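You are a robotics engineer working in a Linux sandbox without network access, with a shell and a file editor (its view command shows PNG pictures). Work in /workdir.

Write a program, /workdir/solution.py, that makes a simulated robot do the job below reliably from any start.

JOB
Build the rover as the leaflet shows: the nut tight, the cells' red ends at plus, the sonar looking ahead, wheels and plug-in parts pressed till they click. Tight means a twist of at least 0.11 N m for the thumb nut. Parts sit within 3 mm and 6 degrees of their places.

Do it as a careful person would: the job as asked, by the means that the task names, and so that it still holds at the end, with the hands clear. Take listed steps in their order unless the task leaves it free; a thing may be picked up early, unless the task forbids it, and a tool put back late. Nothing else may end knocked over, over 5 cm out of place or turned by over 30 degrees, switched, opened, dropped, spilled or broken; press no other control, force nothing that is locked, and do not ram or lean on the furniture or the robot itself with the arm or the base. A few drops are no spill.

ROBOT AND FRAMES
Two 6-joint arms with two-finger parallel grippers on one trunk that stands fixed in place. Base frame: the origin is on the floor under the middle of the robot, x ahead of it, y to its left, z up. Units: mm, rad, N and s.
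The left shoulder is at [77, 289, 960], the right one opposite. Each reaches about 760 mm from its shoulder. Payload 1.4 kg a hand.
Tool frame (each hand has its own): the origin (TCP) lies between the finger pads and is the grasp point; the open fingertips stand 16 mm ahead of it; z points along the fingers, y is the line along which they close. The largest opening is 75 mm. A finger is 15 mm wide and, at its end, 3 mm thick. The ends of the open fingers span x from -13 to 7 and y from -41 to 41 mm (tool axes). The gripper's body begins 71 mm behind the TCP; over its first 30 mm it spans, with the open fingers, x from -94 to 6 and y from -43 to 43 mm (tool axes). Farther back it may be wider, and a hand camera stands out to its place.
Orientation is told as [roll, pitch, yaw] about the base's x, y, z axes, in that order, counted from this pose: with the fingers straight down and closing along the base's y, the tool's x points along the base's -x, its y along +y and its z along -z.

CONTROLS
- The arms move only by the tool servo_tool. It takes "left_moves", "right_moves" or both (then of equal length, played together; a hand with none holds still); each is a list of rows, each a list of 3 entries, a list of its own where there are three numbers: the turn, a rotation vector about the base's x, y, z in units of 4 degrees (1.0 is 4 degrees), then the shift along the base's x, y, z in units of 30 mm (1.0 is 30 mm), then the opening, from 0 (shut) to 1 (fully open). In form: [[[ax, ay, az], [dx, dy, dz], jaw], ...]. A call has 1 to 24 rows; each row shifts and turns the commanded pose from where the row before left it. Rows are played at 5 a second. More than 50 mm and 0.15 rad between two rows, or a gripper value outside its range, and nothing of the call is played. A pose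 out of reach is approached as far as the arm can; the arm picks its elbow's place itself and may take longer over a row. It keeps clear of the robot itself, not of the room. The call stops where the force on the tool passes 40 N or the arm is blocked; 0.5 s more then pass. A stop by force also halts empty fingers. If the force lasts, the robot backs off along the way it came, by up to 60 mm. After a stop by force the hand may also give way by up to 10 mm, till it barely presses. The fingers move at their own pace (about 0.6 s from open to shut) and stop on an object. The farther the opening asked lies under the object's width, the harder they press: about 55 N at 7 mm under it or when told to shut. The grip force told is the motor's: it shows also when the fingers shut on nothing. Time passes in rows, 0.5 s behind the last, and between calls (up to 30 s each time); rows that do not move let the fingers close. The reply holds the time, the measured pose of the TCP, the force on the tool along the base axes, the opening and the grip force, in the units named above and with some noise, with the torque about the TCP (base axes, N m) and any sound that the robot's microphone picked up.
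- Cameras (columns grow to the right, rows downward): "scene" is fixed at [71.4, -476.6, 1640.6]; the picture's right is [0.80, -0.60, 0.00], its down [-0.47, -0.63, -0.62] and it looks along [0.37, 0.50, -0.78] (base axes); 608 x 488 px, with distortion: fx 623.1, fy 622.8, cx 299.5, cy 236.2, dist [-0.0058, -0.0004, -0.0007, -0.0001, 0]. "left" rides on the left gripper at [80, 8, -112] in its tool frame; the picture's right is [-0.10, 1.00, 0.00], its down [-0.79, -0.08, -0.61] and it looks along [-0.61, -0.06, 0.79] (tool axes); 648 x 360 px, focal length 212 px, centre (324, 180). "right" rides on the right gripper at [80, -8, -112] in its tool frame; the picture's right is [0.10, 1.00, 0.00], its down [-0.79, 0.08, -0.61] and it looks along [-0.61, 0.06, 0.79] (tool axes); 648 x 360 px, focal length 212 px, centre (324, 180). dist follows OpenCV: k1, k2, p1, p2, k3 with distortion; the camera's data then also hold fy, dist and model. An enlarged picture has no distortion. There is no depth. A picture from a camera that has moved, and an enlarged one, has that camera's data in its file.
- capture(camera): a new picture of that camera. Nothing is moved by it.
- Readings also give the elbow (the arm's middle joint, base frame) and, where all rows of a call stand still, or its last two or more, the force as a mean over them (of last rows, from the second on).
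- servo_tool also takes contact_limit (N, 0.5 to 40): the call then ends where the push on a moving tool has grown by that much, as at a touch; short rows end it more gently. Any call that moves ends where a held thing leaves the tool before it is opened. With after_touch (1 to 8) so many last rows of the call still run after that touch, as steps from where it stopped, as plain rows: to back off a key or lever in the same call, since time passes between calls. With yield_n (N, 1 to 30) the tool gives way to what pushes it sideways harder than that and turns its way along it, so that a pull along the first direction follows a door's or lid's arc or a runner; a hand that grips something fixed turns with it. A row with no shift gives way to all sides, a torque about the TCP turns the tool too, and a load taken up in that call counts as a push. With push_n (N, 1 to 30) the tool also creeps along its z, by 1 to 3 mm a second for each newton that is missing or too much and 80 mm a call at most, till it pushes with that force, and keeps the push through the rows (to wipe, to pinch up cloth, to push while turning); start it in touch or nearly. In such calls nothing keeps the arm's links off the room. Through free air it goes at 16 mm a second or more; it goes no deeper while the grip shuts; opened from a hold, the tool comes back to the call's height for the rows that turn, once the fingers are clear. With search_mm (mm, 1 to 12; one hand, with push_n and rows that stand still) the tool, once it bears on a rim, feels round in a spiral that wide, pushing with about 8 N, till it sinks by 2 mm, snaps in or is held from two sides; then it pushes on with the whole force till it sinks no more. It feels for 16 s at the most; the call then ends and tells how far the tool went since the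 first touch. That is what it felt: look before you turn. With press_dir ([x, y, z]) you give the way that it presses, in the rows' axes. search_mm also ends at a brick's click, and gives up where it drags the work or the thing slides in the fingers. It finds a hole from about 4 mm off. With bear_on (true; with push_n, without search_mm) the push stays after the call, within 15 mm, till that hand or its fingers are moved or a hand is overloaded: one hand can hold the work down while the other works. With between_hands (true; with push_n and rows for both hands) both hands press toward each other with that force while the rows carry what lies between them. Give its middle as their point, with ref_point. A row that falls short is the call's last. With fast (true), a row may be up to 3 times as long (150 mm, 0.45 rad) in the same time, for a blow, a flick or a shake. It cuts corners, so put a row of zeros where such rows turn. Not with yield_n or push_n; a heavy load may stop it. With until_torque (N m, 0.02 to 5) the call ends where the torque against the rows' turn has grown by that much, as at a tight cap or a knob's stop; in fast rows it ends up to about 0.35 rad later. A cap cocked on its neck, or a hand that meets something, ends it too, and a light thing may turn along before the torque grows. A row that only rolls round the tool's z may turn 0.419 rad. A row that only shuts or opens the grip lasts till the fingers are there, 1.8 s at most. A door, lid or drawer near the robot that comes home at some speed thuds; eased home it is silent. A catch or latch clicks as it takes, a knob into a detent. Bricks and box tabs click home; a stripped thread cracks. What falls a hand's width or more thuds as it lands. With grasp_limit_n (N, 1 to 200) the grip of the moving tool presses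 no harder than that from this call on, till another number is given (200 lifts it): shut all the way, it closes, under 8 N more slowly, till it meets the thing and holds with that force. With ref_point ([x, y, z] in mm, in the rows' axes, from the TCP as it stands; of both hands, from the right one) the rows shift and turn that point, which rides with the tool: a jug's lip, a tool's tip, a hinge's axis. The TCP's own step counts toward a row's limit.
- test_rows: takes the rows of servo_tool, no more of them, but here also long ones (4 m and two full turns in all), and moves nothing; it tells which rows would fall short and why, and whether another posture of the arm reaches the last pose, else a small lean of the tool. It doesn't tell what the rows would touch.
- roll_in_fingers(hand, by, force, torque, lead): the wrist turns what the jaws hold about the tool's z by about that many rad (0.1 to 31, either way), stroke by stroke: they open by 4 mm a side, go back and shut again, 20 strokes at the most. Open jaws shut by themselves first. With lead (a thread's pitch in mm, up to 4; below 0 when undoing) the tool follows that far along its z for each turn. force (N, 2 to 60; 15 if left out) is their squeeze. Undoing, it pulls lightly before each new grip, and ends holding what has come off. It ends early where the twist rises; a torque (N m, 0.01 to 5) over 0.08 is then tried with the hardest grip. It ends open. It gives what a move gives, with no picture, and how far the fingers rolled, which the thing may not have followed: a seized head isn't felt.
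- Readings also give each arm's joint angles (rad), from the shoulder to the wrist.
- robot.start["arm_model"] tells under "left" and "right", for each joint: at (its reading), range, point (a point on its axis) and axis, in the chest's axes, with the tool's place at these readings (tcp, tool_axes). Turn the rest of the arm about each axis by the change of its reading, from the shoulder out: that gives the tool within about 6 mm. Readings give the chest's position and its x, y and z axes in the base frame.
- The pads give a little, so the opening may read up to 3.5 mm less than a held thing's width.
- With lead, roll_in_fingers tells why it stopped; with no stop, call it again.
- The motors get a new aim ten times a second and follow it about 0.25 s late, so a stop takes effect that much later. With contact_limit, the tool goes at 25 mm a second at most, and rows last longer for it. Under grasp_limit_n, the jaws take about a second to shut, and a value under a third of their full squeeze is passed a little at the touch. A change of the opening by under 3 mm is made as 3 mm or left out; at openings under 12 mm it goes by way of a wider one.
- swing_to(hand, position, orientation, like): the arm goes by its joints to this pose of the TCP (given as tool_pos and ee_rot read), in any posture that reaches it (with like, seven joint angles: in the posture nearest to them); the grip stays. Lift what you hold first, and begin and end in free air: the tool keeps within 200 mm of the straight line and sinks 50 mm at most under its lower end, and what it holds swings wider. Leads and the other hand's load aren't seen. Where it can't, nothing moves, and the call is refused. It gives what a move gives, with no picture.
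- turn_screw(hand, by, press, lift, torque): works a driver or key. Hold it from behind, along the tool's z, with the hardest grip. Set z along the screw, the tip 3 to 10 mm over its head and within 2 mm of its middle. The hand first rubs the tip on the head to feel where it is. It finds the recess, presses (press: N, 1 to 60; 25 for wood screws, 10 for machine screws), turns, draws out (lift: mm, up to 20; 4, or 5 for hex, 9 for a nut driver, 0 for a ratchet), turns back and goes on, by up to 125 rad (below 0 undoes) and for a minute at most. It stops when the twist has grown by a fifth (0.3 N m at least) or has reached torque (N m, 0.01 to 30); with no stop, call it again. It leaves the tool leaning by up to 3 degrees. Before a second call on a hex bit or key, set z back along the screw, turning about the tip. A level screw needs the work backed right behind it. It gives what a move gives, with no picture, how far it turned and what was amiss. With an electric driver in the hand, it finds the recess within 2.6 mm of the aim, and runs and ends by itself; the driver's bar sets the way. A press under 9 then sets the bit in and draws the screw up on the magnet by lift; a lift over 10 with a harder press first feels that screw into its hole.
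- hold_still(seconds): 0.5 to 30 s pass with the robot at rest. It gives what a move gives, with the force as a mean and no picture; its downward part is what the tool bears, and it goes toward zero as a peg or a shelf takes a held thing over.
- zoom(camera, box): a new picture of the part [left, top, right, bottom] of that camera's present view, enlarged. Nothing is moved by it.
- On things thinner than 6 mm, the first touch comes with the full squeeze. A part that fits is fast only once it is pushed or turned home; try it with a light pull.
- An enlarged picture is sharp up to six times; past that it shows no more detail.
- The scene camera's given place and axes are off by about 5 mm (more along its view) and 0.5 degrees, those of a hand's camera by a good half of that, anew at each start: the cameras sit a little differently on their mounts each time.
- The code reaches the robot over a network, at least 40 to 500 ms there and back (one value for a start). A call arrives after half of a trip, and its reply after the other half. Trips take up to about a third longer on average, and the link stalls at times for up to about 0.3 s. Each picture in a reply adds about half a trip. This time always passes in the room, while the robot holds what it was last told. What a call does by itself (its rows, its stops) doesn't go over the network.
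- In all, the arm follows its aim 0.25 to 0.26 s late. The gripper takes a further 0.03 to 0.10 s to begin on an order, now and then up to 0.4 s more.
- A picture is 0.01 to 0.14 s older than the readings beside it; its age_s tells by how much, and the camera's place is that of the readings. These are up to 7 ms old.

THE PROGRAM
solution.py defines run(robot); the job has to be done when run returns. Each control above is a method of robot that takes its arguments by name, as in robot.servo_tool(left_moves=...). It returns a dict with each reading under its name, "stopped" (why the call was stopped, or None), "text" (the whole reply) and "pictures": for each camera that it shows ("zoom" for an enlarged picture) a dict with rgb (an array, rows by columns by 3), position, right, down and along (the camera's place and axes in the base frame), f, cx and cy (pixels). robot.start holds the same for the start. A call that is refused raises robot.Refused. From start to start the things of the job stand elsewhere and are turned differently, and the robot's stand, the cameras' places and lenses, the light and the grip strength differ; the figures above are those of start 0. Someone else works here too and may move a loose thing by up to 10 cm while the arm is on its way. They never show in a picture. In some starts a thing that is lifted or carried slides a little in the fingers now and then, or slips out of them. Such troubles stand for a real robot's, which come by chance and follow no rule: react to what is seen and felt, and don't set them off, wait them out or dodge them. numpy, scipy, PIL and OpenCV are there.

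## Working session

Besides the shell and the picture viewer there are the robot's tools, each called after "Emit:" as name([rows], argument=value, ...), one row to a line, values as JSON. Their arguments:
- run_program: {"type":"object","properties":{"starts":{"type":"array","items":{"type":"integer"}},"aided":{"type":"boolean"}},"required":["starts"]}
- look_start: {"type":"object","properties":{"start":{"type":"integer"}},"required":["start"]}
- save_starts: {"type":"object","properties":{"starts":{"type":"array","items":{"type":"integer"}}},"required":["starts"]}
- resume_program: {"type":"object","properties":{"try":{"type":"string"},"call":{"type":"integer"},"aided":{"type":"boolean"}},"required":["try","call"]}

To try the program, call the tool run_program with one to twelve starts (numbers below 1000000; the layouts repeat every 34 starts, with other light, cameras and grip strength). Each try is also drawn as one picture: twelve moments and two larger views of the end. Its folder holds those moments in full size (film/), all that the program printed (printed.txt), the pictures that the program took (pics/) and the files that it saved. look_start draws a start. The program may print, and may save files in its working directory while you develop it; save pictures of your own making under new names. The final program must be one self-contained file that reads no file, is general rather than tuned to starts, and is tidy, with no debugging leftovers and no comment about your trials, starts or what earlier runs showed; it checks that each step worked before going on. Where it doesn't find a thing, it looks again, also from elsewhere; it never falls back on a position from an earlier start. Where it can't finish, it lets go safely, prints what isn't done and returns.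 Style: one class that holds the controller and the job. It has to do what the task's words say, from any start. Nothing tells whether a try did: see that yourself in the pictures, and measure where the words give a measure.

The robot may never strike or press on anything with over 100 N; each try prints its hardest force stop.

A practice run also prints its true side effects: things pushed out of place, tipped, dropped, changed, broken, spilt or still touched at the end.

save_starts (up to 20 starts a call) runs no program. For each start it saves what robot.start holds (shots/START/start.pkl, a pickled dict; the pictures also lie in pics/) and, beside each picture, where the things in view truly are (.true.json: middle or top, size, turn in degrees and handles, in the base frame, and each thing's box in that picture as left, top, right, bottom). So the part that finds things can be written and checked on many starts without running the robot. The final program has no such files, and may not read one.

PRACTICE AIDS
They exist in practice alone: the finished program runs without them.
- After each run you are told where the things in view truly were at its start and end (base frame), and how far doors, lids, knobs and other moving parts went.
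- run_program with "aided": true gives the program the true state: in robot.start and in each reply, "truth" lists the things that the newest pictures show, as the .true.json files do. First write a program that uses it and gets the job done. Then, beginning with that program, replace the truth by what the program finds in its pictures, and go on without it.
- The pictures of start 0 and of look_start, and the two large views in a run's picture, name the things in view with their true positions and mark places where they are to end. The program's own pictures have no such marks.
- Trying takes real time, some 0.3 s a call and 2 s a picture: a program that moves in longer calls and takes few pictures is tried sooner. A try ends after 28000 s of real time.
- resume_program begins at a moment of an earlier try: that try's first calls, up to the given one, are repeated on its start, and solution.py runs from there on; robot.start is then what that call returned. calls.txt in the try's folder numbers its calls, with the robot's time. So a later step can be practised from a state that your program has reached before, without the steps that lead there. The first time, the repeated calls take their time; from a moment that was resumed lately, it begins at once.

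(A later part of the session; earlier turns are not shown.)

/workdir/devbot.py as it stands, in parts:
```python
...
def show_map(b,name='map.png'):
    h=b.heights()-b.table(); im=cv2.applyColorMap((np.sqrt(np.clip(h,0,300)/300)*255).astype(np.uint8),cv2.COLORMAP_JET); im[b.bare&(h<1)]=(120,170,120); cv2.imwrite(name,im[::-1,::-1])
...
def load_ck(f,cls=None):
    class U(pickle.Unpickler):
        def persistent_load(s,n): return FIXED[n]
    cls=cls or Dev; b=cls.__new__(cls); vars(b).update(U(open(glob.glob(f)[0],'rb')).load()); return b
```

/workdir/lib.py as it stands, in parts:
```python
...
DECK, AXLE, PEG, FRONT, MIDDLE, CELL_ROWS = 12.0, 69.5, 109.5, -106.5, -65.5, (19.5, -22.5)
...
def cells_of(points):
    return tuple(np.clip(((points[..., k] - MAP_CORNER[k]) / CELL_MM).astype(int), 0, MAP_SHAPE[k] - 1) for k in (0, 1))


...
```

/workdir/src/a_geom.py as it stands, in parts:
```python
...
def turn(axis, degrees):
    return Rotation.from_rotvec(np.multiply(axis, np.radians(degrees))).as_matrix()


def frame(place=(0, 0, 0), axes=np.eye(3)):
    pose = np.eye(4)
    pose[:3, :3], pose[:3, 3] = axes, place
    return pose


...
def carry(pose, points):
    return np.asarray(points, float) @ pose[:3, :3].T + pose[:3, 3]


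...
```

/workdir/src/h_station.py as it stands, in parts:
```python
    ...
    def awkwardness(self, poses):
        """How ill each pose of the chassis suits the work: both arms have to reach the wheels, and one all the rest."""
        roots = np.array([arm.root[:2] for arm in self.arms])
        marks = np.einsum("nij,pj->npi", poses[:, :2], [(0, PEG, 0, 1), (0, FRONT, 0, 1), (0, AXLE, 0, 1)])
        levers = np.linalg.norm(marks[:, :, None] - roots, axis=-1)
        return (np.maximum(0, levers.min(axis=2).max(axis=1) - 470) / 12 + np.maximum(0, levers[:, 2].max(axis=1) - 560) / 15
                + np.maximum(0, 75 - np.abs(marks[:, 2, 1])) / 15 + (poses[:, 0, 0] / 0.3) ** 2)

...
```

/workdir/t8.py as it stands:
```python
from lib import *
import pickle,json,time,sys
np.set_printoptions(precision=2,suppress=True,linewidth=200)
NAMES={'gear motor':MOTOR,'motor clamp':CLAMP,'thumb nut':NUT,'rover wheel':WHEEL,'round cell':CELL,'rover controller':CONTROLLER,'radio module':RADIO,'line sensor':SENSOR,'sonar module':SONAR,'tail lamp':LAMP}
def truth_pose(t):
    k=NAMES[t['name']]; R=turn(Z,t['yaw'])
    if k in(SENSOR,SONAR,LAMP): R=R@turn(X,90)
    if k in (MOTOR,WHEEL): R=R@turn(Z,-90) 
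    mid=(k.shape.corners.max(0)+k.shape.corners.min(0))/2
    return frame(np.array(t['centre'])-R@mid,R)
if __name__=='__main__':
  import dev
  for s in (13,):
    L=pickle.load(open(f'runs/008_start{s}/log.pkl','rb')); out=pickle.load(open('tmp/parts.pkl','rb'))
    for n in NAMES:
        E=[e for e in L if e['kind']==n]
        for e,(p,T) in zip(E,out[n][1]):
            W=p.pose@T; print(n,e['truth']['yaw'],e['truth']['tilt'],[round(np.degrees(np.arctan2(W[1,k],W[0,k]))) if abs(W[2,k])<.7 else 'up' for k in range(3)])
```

View /tmp/m.png

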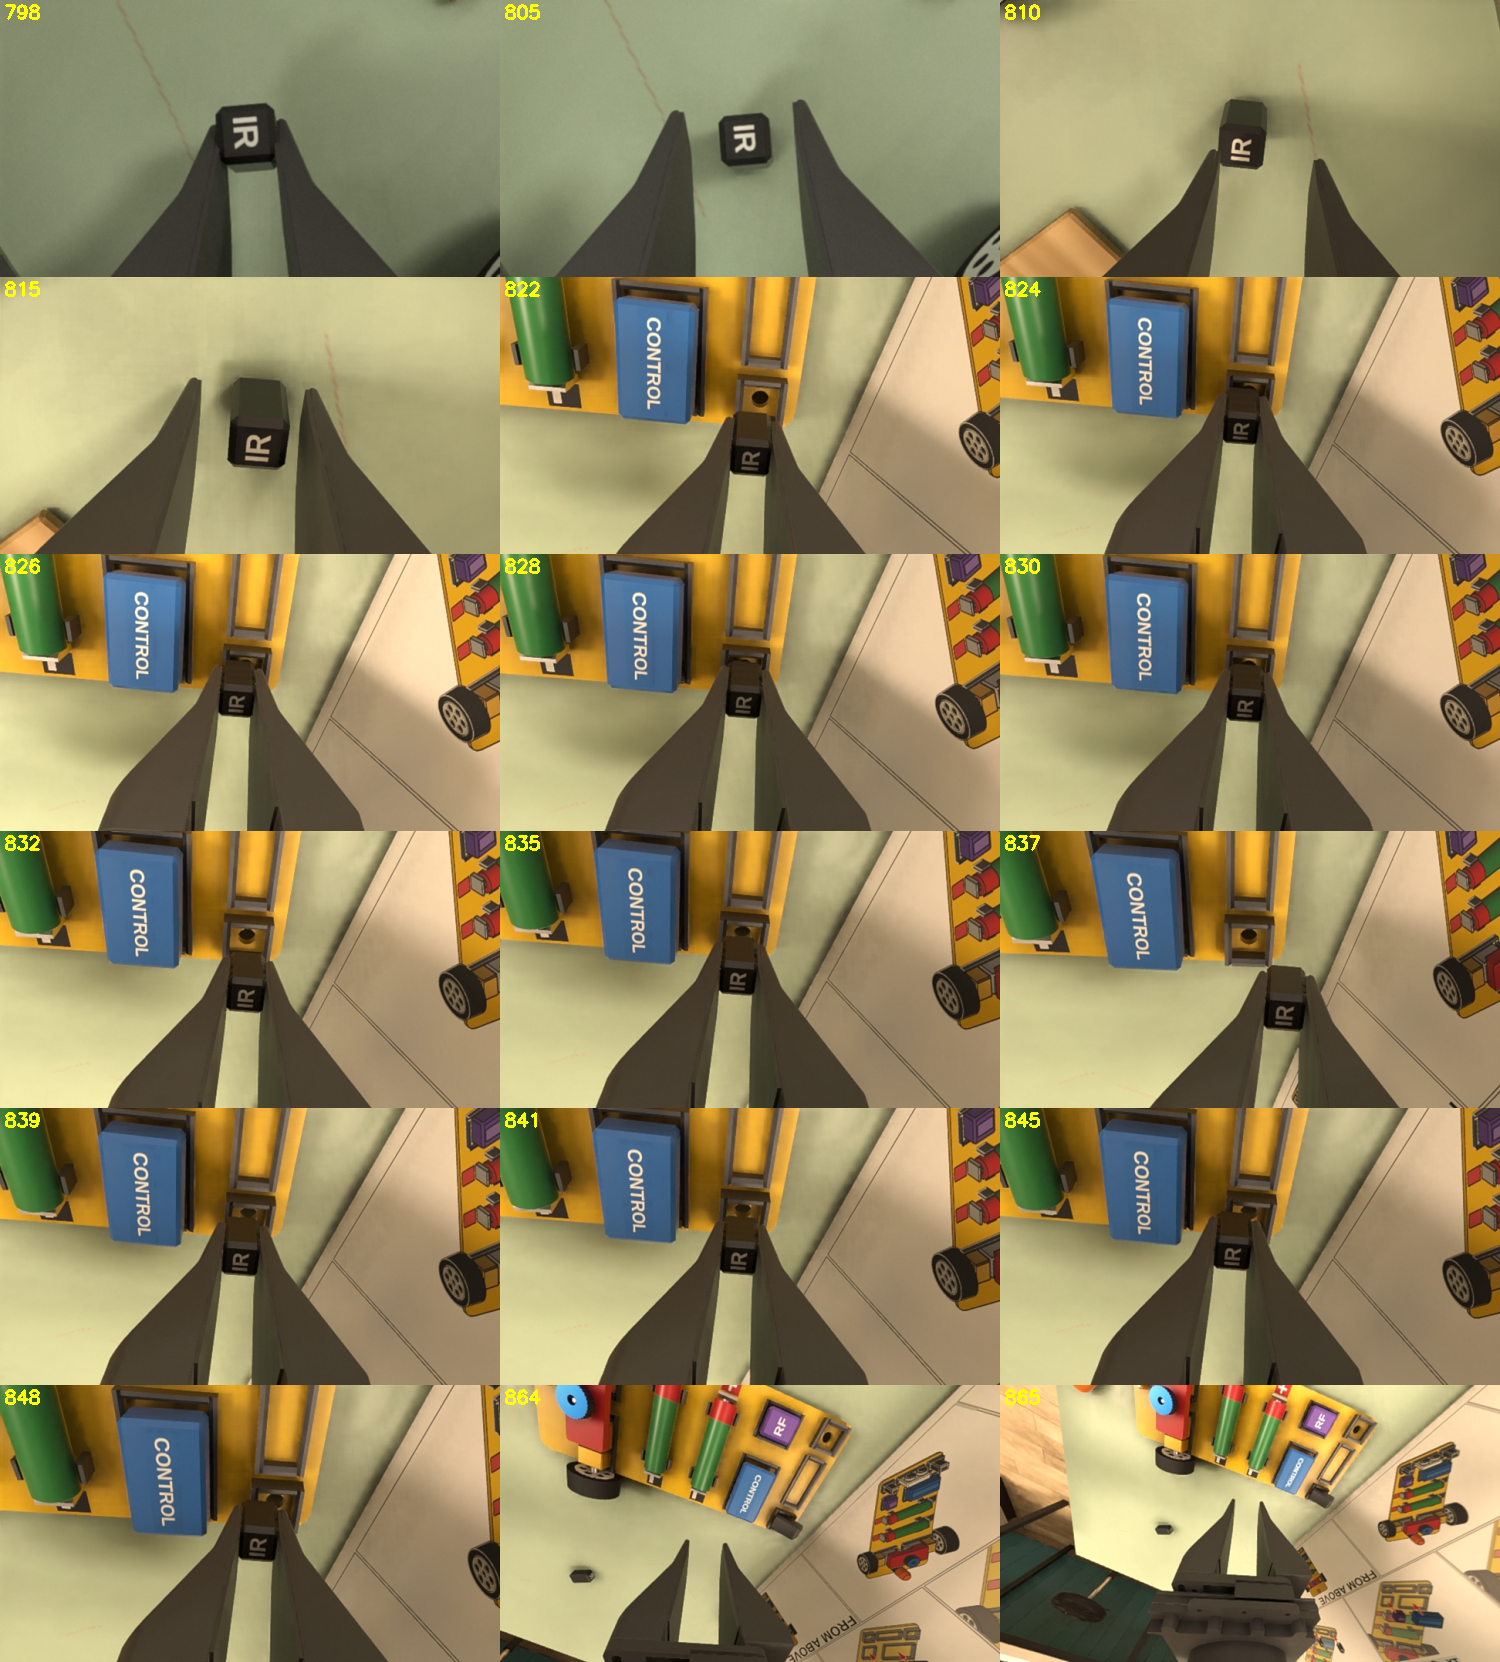

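```bash
cd /workdir
cat > t20.py <<'E'
from devbot import *
b=load_ck('runs/043_start26/ck_834*')
print(b.awkwardness(b.chassis[None]))
deck, hubs = (np.array(list(itertools.product(np.linspace(-x, x, 13), np.linspace(*y, 25), [0]))) for x, y in ((58, (-130, 130)), (92, (AXLE - 30, AXLE + 30))))
for x in (370,380,390,400):
    g=frame((x,-110,743),turn(Z,90)); print(x,b.awkwardness(g[None]),b.bare[cells_of(carry(g,deck))].mean(),b.bare[cells_of(carry(g,hubs))].mean())
print([ (np.argmax(b.bare[:,j])*2) for j in range(250,550,25)])
show_map(b,'/tmp/m.png'); im=cv2.imread('/tmp/m.png'); cv2.imwrite('/tmp/m.png',cv2.resize(im[120:420,100:700],None,fx=2,fy=2,interpolation=0))
E
OMP_NUM_THREADS=1 python3 t20.py
```

```text
[7.71]
370 [0.] 0.9261538461538461 1.0
380 [0.] 0.9076923076923077 1.0
390 [0.5] 0.8892307692307693 1.0
400 [1.27] 0.8769230769230769 1.0
[np.int64(244), np.int64(242), np.int64(238), np.int64(238), np.int64(240), np.int64(240), np.int64(238), np.int64(238), np.int64(238), np.int64(238), np.int64(276), np.int64(292)]
```

```bash
cd /workdir && cat > t20.py <<'E'
from devbot import *
b=load_ck('runs/043_start26/ck_834*')
im=np.dstack([b.bare*150,np.clip(b.ground*20,0,255),b.board*255]).astype(np.uint8)[::-1,::-1]; cv2.imwrite('/tmp/m.png',cv2.resize(im[100:420,100:700],None,fx=2,fy=2,interpolation=0))
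E
OMP_NUM_THREADS=1 python3 t20.py
```

```text
(no output)
```

View /tmp/m.png

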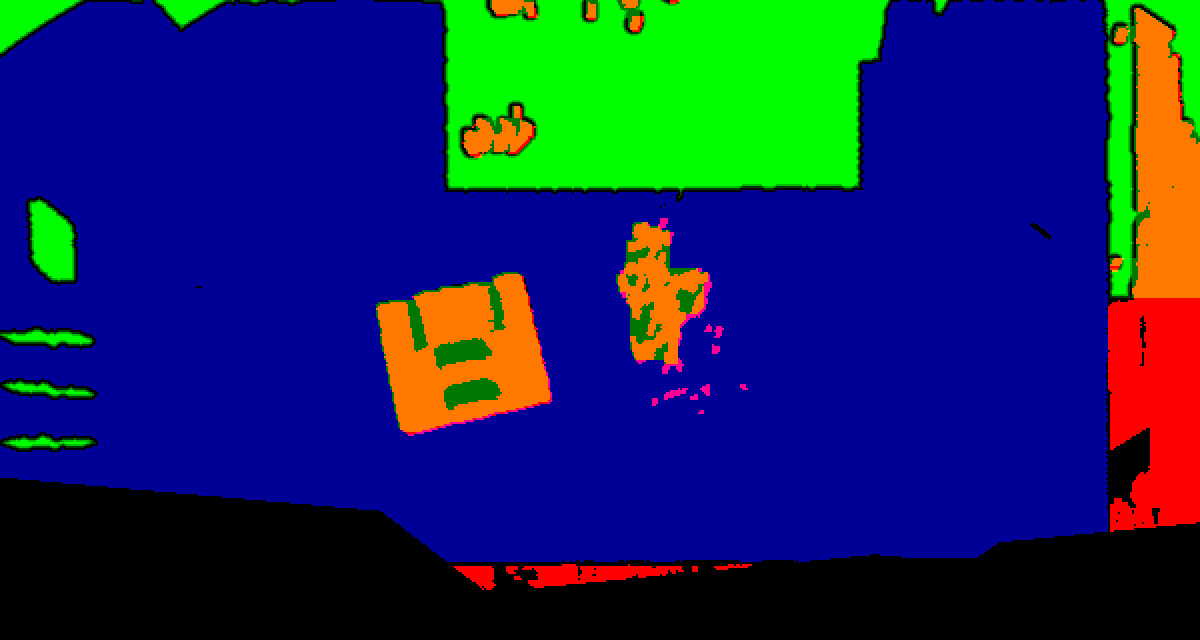

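```bash
cd /workdir && ls && wc -l src/*.py && cat solution.py
```

```text
__pycache__
build.py
calib.py
dev.py
devbot.py
ed.py
harness.py
kin.py
lib.py
mont.py
pics
plot.py
pm.py
runs
shots
solution.py
src
start0
t1.py
t10.py
t11.py
t12.py
t13.py
t14.py
t15.py
t16.py
t17.py
t18.py
t19.py
t2.py
t20.py
t21.py
t3.py
t4.py
t5.py
t6.py
t7.py
t8.py
t9.py
tmp
    67 src/a_geom.py
    78 src/b_shapes.py
   141 src/c_models.py
   168 src/d_vision.py
    52 src/d_wtints.py
   208 src/e_arm.py
   320 src/f_motion.py
   184 src/g_see.py
   125 src/g_survey.py
   104 src/h_plan.py
    93 src/h_station.py
   200 src/i_handle.py
   161 src/j_steps.py
   136 src/k_job.py
  2037 total
import sys; sys.path.insert(0,'/workdir')
from devbot import *
@guarded
def run(robot):
    b,fresh=builder(robot,Dev); b.heard=''; b.quiet=('load',)
    b.parts=[Part(p.kind,p.pose,p.seat,p.seat is not None) for p in b.parts]; b.ready=b.stationed=True; b.lost_at=None; b.kept_clear=b.bare&False
    b.build()
```

```bash
cd /workdir && cat src/a_geom.py src/b_shapes.py src/c_models.py
```

```text
import collections
import contextlib
import dataclasses
import functools
import itertools
from types import SimpleNamespace

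import cv2
import numpy as np
from scipy.spatial import ConvexHull
from scipy.spatial.transform import Rotation

# ---------------------------------------------------------------- rigid motions

X, Y, Z = np.eye(3)


def unit(v):
    return v / (np.linalg.norm(v, axis=-1, keepdims=True) + 1e-12)


def turn(axis, degrees):
    return Rotation.from_rotvec(np.multiply(axis, np.radians(degrees))).as_matrix()


def frame(place=(0, 0, 0), axes=np.eye(3)):
    pose = np.eye(4)
    pose[:3, :3], pose[:3, 3] = axes, place
    return pose


def inverse(pose):
    return frame(-pose[:3, :3].T @ pose[:3, 3], pose[:3, :3].T)


def carry(pose, points):
    return np.asarray(points, float) @ pose[:3, :3].T + pose[:3, 3]


def nudged(pose, step):
    """The pose shifted by step[:3] and turned about its own origin by step[3:]."""
    return frame(pose[:3, 3] + step[:3], Rotation.from_rotvec(step[3:]).as_matrix() @ pose[:3, :3])


def gap(start, goal):
    """The step that nudges start into goal."""
    return np.r_[goal[:3, 3] - start[:3, 3], Rotation.from_matrix(goal[:3, :3] @ start[:3, :3].T).as_rotvec()]


def shifted(pose, by):
    return frame(pose[:3, 3] + by, pose[:3, :3])


def square(axes):
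    u, _, vt = np.linalg.svd(axes)
    return u @ vt


def angle(a, b):
    return np.degrees(np.arccos(np.clip(unit(np.asarray(a, float)) @ unit(np.asarray(b, float)), -1, 1)))


def apart(a, b):
    """Distance in mm and angle in degrees between two poses."""
    step = gap(a, b)
    return np.linalg.norm(step[:3]), np.degrees(np.linalg.norm(step[3:]))


# ---------------------------------------------------------------- shapes

PAINTS = {
    "table": (150, 165, 125), "deck": (200, 155, 35), "rim": (55, 53, 48), "black": (32, 32, 28),
    "red": (170, 45, 40), "blue": (35, 95, 150), "sky": (40, 130, 200), "purple": (90, 55, 125),
    "green": (45, 115, 55), "orange": (205, 85, 20), "cream": (205, 198, 170), "wood": (175, 130, 80),
    "gold": (165, 125, 35), "steel": (135, 140, 125), "finger": (45, 45, 40), "unsure": (0, 0, 0),
}
PAINT = {name: i for i, name in enumerate(PAINTS)}
PALETTE = np.array(list(PAINTS.values()), float)


def block(size, at=(0, 0, 0), bevel=0.0):
    corners = np.array(list(itertools.product((-1, 1), repeat=3)))
    cuts = bevel * (1 - np.eye(3)) if bevel else [0]
    return np.vstack([corners * (np.divide(size, 2) - cut) for cut in cuts]) + at


def lathe(profile, at=(0, 0, 0), axis=2, sides=32):
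    """A body of revolution from (radius, height) pairs."""
    a = np.arange(sides) * 2 * np.pi / sides
    grow = 2 / (1 + np.cos(np.pi / sides))
    rings = [np.c_[grow * r * np.cos(a), grow * r * np.sin(a), np.full(sides, h)] for r, h in profile]
    return np.roll(np.vstack(rings), axis - 2, axis=1) + at


def plate(width, length, radius, low, high):
    a = np.radians(np.linspace(0, 90, 4))
    arc = np.c_[width / 2 - radius + radius * np.cos(a), length / 2 - radius + radius * np.sin(a)]
    return np.array([(sx * x, sy * y, z) for x, y in arc for sx in (-1, 1) for sy in (-1, 1) for z in (low, high)])


def shape(solids, spacing=0.8):
    """Convex solids, given as (corners, paint), with their faces and with points along their edges."""
    planes, starts, paints, edge_rows = [], [], [], []
    for corners, paint in solids:
        hull = ConvexHull(corners)
        faces = hull.equations
        starts.append(sum(map(len, planes)))
        planes.append(faces[np.unique(faces.round(4) + 0.0, axis=0, return_index=True)[1]])
        paints.append(PAINT[paint])
        for i, others in enumerate(hull.neighbors):
            for k, j in enumerate(others):
                if i < j and faces[i, :3] @ faces[j, :3] < 0.9999:
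                    a, b = corners[np.delete(hull.simplices[i], k)]
                    n = max(1, round(np.linalg.norm(b - a) / spacing))
                    points = a + (np.arange(n)[:, None] + 0.5) / n * (b - a)
                    facts = np.r_[unit(b - a), faces[i, :3], faces[j, :3], PAINT[paint]]
                    edge_rows.append(np.c_[points, np.tile(facts, (n, 1))])
    rows = np.vstack(edge_rows)
    bodies = [corners for corners, _ in solids]
    corners = np.vstack(bodies)
    return SimpleNamespace(
        planes=planes, paints=paints, bodies=bodies, corners=corners[ConvexHull(corners).vertices],
        middles=np.array([(b.min(0) + b.max(0)) / 2 for b in bodies]),
        radii=np.array([np.linalg.norm(np.ptp(b, axis=0)) / 2 for b in bodies]),
        points=rows[:, :3], tangents=rows[:, 3:6], left=rows[:, 6:9], right=rows[:, 9:12],
        paint=rows[:, 12].astype(int))


def cast(world, eye, rays):
    """How far unit rays from the eye go till they meet one of the (shape, pose) pairs, and the paint there."""
    depth, paint = np.full(len(rays), np.inf), np.full(len(rays), PAINT["table"])
    for body, pose in world:
        origin, local = carry(inverse(pose), eye), rays @ pose[:3, :3]
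        toward = body.middles - origin
        near = np.sum(toward ** 2, axis=1) - (local @ toward.T) ** 2 < body.radii ** 2
        for k in np.flatnonzero(near.any(axis=0)):
            rows, faces = np.flatnonzero(near[:, k]), body.planes[k]
            slope = local[rows] @ faces[:, :3].T
            reach = -(faces[:, :3] @ origin + faces[:, 3]) / np.where(slope == 0, 1e-12, slope)
            enter = np.where(slope < 0, reach, -np.inf).max(axis=1)
            leave = np.where(slope >= 0, reach, np.inf).min(axis=1)
            hit = (enter < leave) & (enter > 0) & (enter < depth[rows])
            depth[rows[hit]], paint[rows[hit]] = enter[hit], body.paints[k]
    return depth, paint


# ---------------------------------------------------------------- the kit

DECK, AXLE, PEG, FRONT, MIDDLE, CELL_ROWS = 12.0, 69.5, 109.5, -106.5, -65.5, (19.5, -22.5)
BOARD = 6.0


def chassis_solids():
    """The chassis: x toward the plus marks, y toward the tail, z up from the table."""
    solids = [(plate(100, 245, 8.3, DECK - 4, DECK), "deck"),
              (lathe([(2.5, DECK), (2.5, 49.5), (1, 52)], (0, AXLE, 0), sides=12), "unsure"),
              (lathe([(3, DECK), (3, 20.5), (1.5, 23)], (0, PEG, 0), sides=12), "unsure")]
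    rims = socket((-20, MIDDLE), 44.6, 28.6, 5) + socket((31, MIDDLE), 18.6, 24.6, 5) + socket((0, FRONT), 36.6, 12.6, 6)
    for s in (-1, 1):
        rims += socket((27 * s, AXLE), 38.6, 20.6, 5.5) + socket((37 * s, FRONT), 14.6, 14.6, 7.5)
        for y in CELL_ROWS:
            rims += [wall((24 * s, y), 1, inner, 7.8, 10.4) for inner in (-9.3, 9.3)]
            solids.append((wall((0, y), 0, 33.2 * s, 14, 14), "unsure"))
            solids.append((block((10.6, 14, 0.1), (42.9 * s, y, DECK)), "red" if s > 0 else "black"))
    return solids + [(rim, "rim") for rim in rims]


def wall(centre, axis, inner, length, height):
    """A wall on the deck whose face, with a lead-in at its top, lies at inner along the axis from the centre."""
    section = [(0, 0), (3, 0), (3, height), (1.5, height), (0, height - 2)]
    points = np.array([(inner + np.sign(inner) * d, s * length / 2, z) for d, z in section for s in (-1, 1)])
    return points[:, [axis, 1 - axis, 2]] + (*centre, DECK)


def socket(centre, width, length, height):
    return [wall(centre, axis, s * inner / 2, other + 6, height)
            for axis, inner, other in ((0, width, length), (1, length, width)) for s in (-1, 1)]


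def spins(axis, count):
    return [turn(axis, 360 * k / count) for k in range(count)]


def part_kind(name, solids, size, paint, seats, alike, rests, rim=0.0, grips=(1,), table_grips=(0, 1, 2), depth=6.0,
              round_about=None, travel=None, push=0, likeness=0.5, lean=25):
    """A kind of part, with z up when it is mounted and its origin in the middle of the box that the fingers take.

    alike are the turns that leave it the same, rests the axes that can be up when it lies on the table, and rim is
    how far its seat reaches up its sides. It is held along one of grips for mounting, else along one of table_grips,
    with the fingertips up to depth past its middle.
    """
    return SimpleNamespace(name=name, shape=shape(solids, 0.6), size=np.array(size, float), paint=paint, seats=seats,
                           alike=alike, rests=rests, rim=rim, grips=grips, table_grips=table_grips, depth=depth,
                           round_about=round_about, travel=travel or rim, push=push, likeness=likeness, lean=lean)


CHASSIS = shape(chassis_solids())
HALF_TURN = turn(Z, 180)

MOTOR = part_kind(
    "gear motor",
    [(block((24, 20, 20), (-7, 0, 0), 2), "steel"), (block((14, 20, 20), (12, 0, 0), 1), "gold"),
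     (lathe([(3.8, 19), (3.8, 24.7)], axis=0, sides=16), "steel"),
     (lathe([(1.9, 24.7), (1.9, 35.5), (1, 37)], axis=0, sides=16), "steel")],
    (38, 20, 20), "gold", [frame((27, AXLE, 22)), frame((-27, AXLE, 22), HALF_TURN)], spins(X, 4), (Z, X),
    rim=5.5, table_grips=(1, 2), likeness=0.36)
CLAMP = part_kind(
    "motor clamp",
    [(plate(58, 27, 2.2, -2.65, 6.45), "red"), (lathe([(2.9, -2.7), (2.9, 6.5)], sides=16), "black")]
    + [(block((13.7, 3, 3.8), (x, y, -4.55)), "red") for x in (-20, 20) for y in (-12, 12)],
    (58, 27, 12.9), "red", [frame((0, AXLE, 34.65))], spins(Z, 2), (Z, Y, -Z, X), depth=3, travel=20)
NUT = part_kind(
    "thumb nut",
    [(lathe([(9.8, -3), (9.8, 7)]), "sky"), (lathe([(6.3, -7), (6.3, -3)]), "sky"),
     (lathe([(2.6, -7.05), (2.6, 7.05)], sides=16), "black")],
    (19.6, 19.6, 14), "sky", [frame((0, AXLE, 48.1))], spins(Z, 24), (Z, Y, -Z), table_grips=(0, 1), depth=3,
    round_about=2, travel=11, lean=1)
WHEEL = part_kind(
    "wheel",
    [(lathe([(22, -8), (22, 8)], axis=0, sides=48), "black"), (lathe([(15.8, -8.3), (15.8, 8.3)], axis=0), "cream"),
     (lathe([(2.3, -8.35), (2.3, 8.35)], axis=0, sides=16), "black")],
    (16, 44, 44), "black", [frame((59.6, AXLE, 22)), frame((-59.6, AXLE, 22), HALF_TURN)],
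    [spin @ flip for spin in spins(X, 24) for flip in spins(Z, 2)], (Z, X), round_about=0, travel=12)
CELL = part_kind(
    "cell",
    [(lathe([(8.9, -32.5), (8.9, 19.6)], axis=0), "green"), (lathe([(8.9, 19.6), (8.9, 31.5)], axis=0), "red"),
     (lathe([(4, 31.5), (4, 32.5)], axis=0, sides=16), "steel")],
    (65, 18, 18), "green", [frame((0, y, 21)) for y in CELL_ROWS], spins(X, 24), (Z, X, -X), depth=5,
    round_about=0, travel=14, push=12)
CONTROLLER = part_kind(
    "controller", [(block((44, 28, 16), bevel=1.8), "blue")],
    (44, 28, 16), "blue", [frame((-20, MIDDLE, 20))], spins(Z, 2), (Z, Y, X, -Z), rim=5, grips=(0, 1), push=16)
RADIO = part_kind(
    "radio", [(block((18, 24, 16), bevel=1.8), "purple")],
    (18, 24, 16), "purple", [frame((31, MIDDLE, 20))], spins(Z, 2), (Z, Y, X, -Z), rim=5, grips=(0, 1), push=16)
SENSOR = part_kind(
    "line sensor", [(block((14, 14, 26), bevel=1.8), "black")],
    (14, 14, 26), "black", [frame((x, FRONT, 25)) for x in (37, -37)], spins(Z, 4), (Y, Z, -Z), rim=7.5,
    depth=3, push=12)
LAMP = part_kind(
    "tail lamp",
    [(lathe([(7.8, -17.5), (7.8, -5.6)]), "black"),
     (lathe([(7.8, -5.6), (7.8, 10.3), (6.25, 14.15), (5.4, 15.6), (1, 17.5)]), "orange")],
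    (15.6, 15.6, 35), "orange", [frame((0, PEG, 29.5))], spins(Z, 24), (Y, Z), depth=3, round_about=2, travel=11,
    push=12)
SONAR = part_kind(
    "sonar",
    [(block((36, 12, 28), bevel=1.8), "cream")]
    + [(lathe([(6.5, -14), (6.5, -6)], (x, 0, 3), axis=1, sides=24), "steel") for x in (-8.7, 8.7)],
    (36, 12, 28), "cream", [frame((0, FRONT, 26))], spins(Z, 1), (Y, Z, -Y, -Z, X, -X), rim=6, grips=(0,),
    table_grips=(0, 2), depth=1, push=12)
LEAFLET_ORDER = (MOTOR, CLAMP, NUT, WHEEL, CELL, CONTROLLER, RADIO, SENSOR, LAMP, SONAR)
SEARCH_ORDER = (CELL, WHEEL, MOTOR, CLAMP, CONTROLLER, RADIO, NUT, LAMP, SONAR, SENSOR)

# ---------------------------------------------------------------- the hand

TIP = np.array([-0.5, 0, 15.6])
HAND_SPHERES = np.array([(-5, 0, 2, 20), (-20, 0, -32, 34), (-44, 0, -125, 36), (88, 0, -122, 24), (45, 0, -125, 20)]
                        + [(x, y, -80, 34) for x in (-17, -72) for y in (-25, 25)])


@functools.lru_cache(maxsize=32)
def finger_shape(opening):
    """The fingers as the hand's camera sees them, in the tool's frame."""
    solids = []
    for s in (-1, 1):
        cuts = [[(x, s * (opening / 2 + y), z) for x in (5.5, back) for y in (inner, outer)]
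                for z, back, inner, outer in ((15.6, -6.6, 0.17, 2.9), (-11, -26.5, 0.17, 7.6), (-44, -75, 7.2, 21.3),
                                              (-52, -60, 7.2, 27))]
        solids += [(np.array(cuts[k] + cuts[k + 1]), paint) for k, paint in enumerate(("finger", "finger", "unsure"))]
    return shape(solids + [(block((104, opening + 60, 40), (-42, 0, -72)), "unsure")])


@functools.lru_cache(maxsize=64)
def hand_points(opening):
    """Points on the fingers' ends, and on the rest of the hand with its camera."""
    def section(z, count):
        back, outer = (np.interp(-z, (-15.6, 11, 44, 60), values) for values in ((-6.6, -26.5, -50, -94), (2.9, 7.6, 21, 26)))
        return [(x, s * (opening / 2 + y), z) for x in np.linspace(back, 5.5, count) for y in (0, outer) for s in (-1, 1)]
    ends = [point for z in (15.6, 11, 6, 0, -7) for point in section(z, 4)]
    rest = [point for z, count in ((-18, 3), (-31, 4), (-44, 4), (-52, 5)) for point in section(z, count)]
    half = max(45, opening / 2 + 26)
    rest += [(x, y, z) for x in np.linspace(-95, 7, 7) for y in np.linspace(-half, half, 7) for z in (-61, -100)]
    rest += [(x, y, z) for x in (76, 100) for y in (-20, 0, 20) for z in (-108, -135)]
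    rest += [(x, 0, -125) for x in (15, 35, 55)]
    return np.array(ends), np.array(rest)
```

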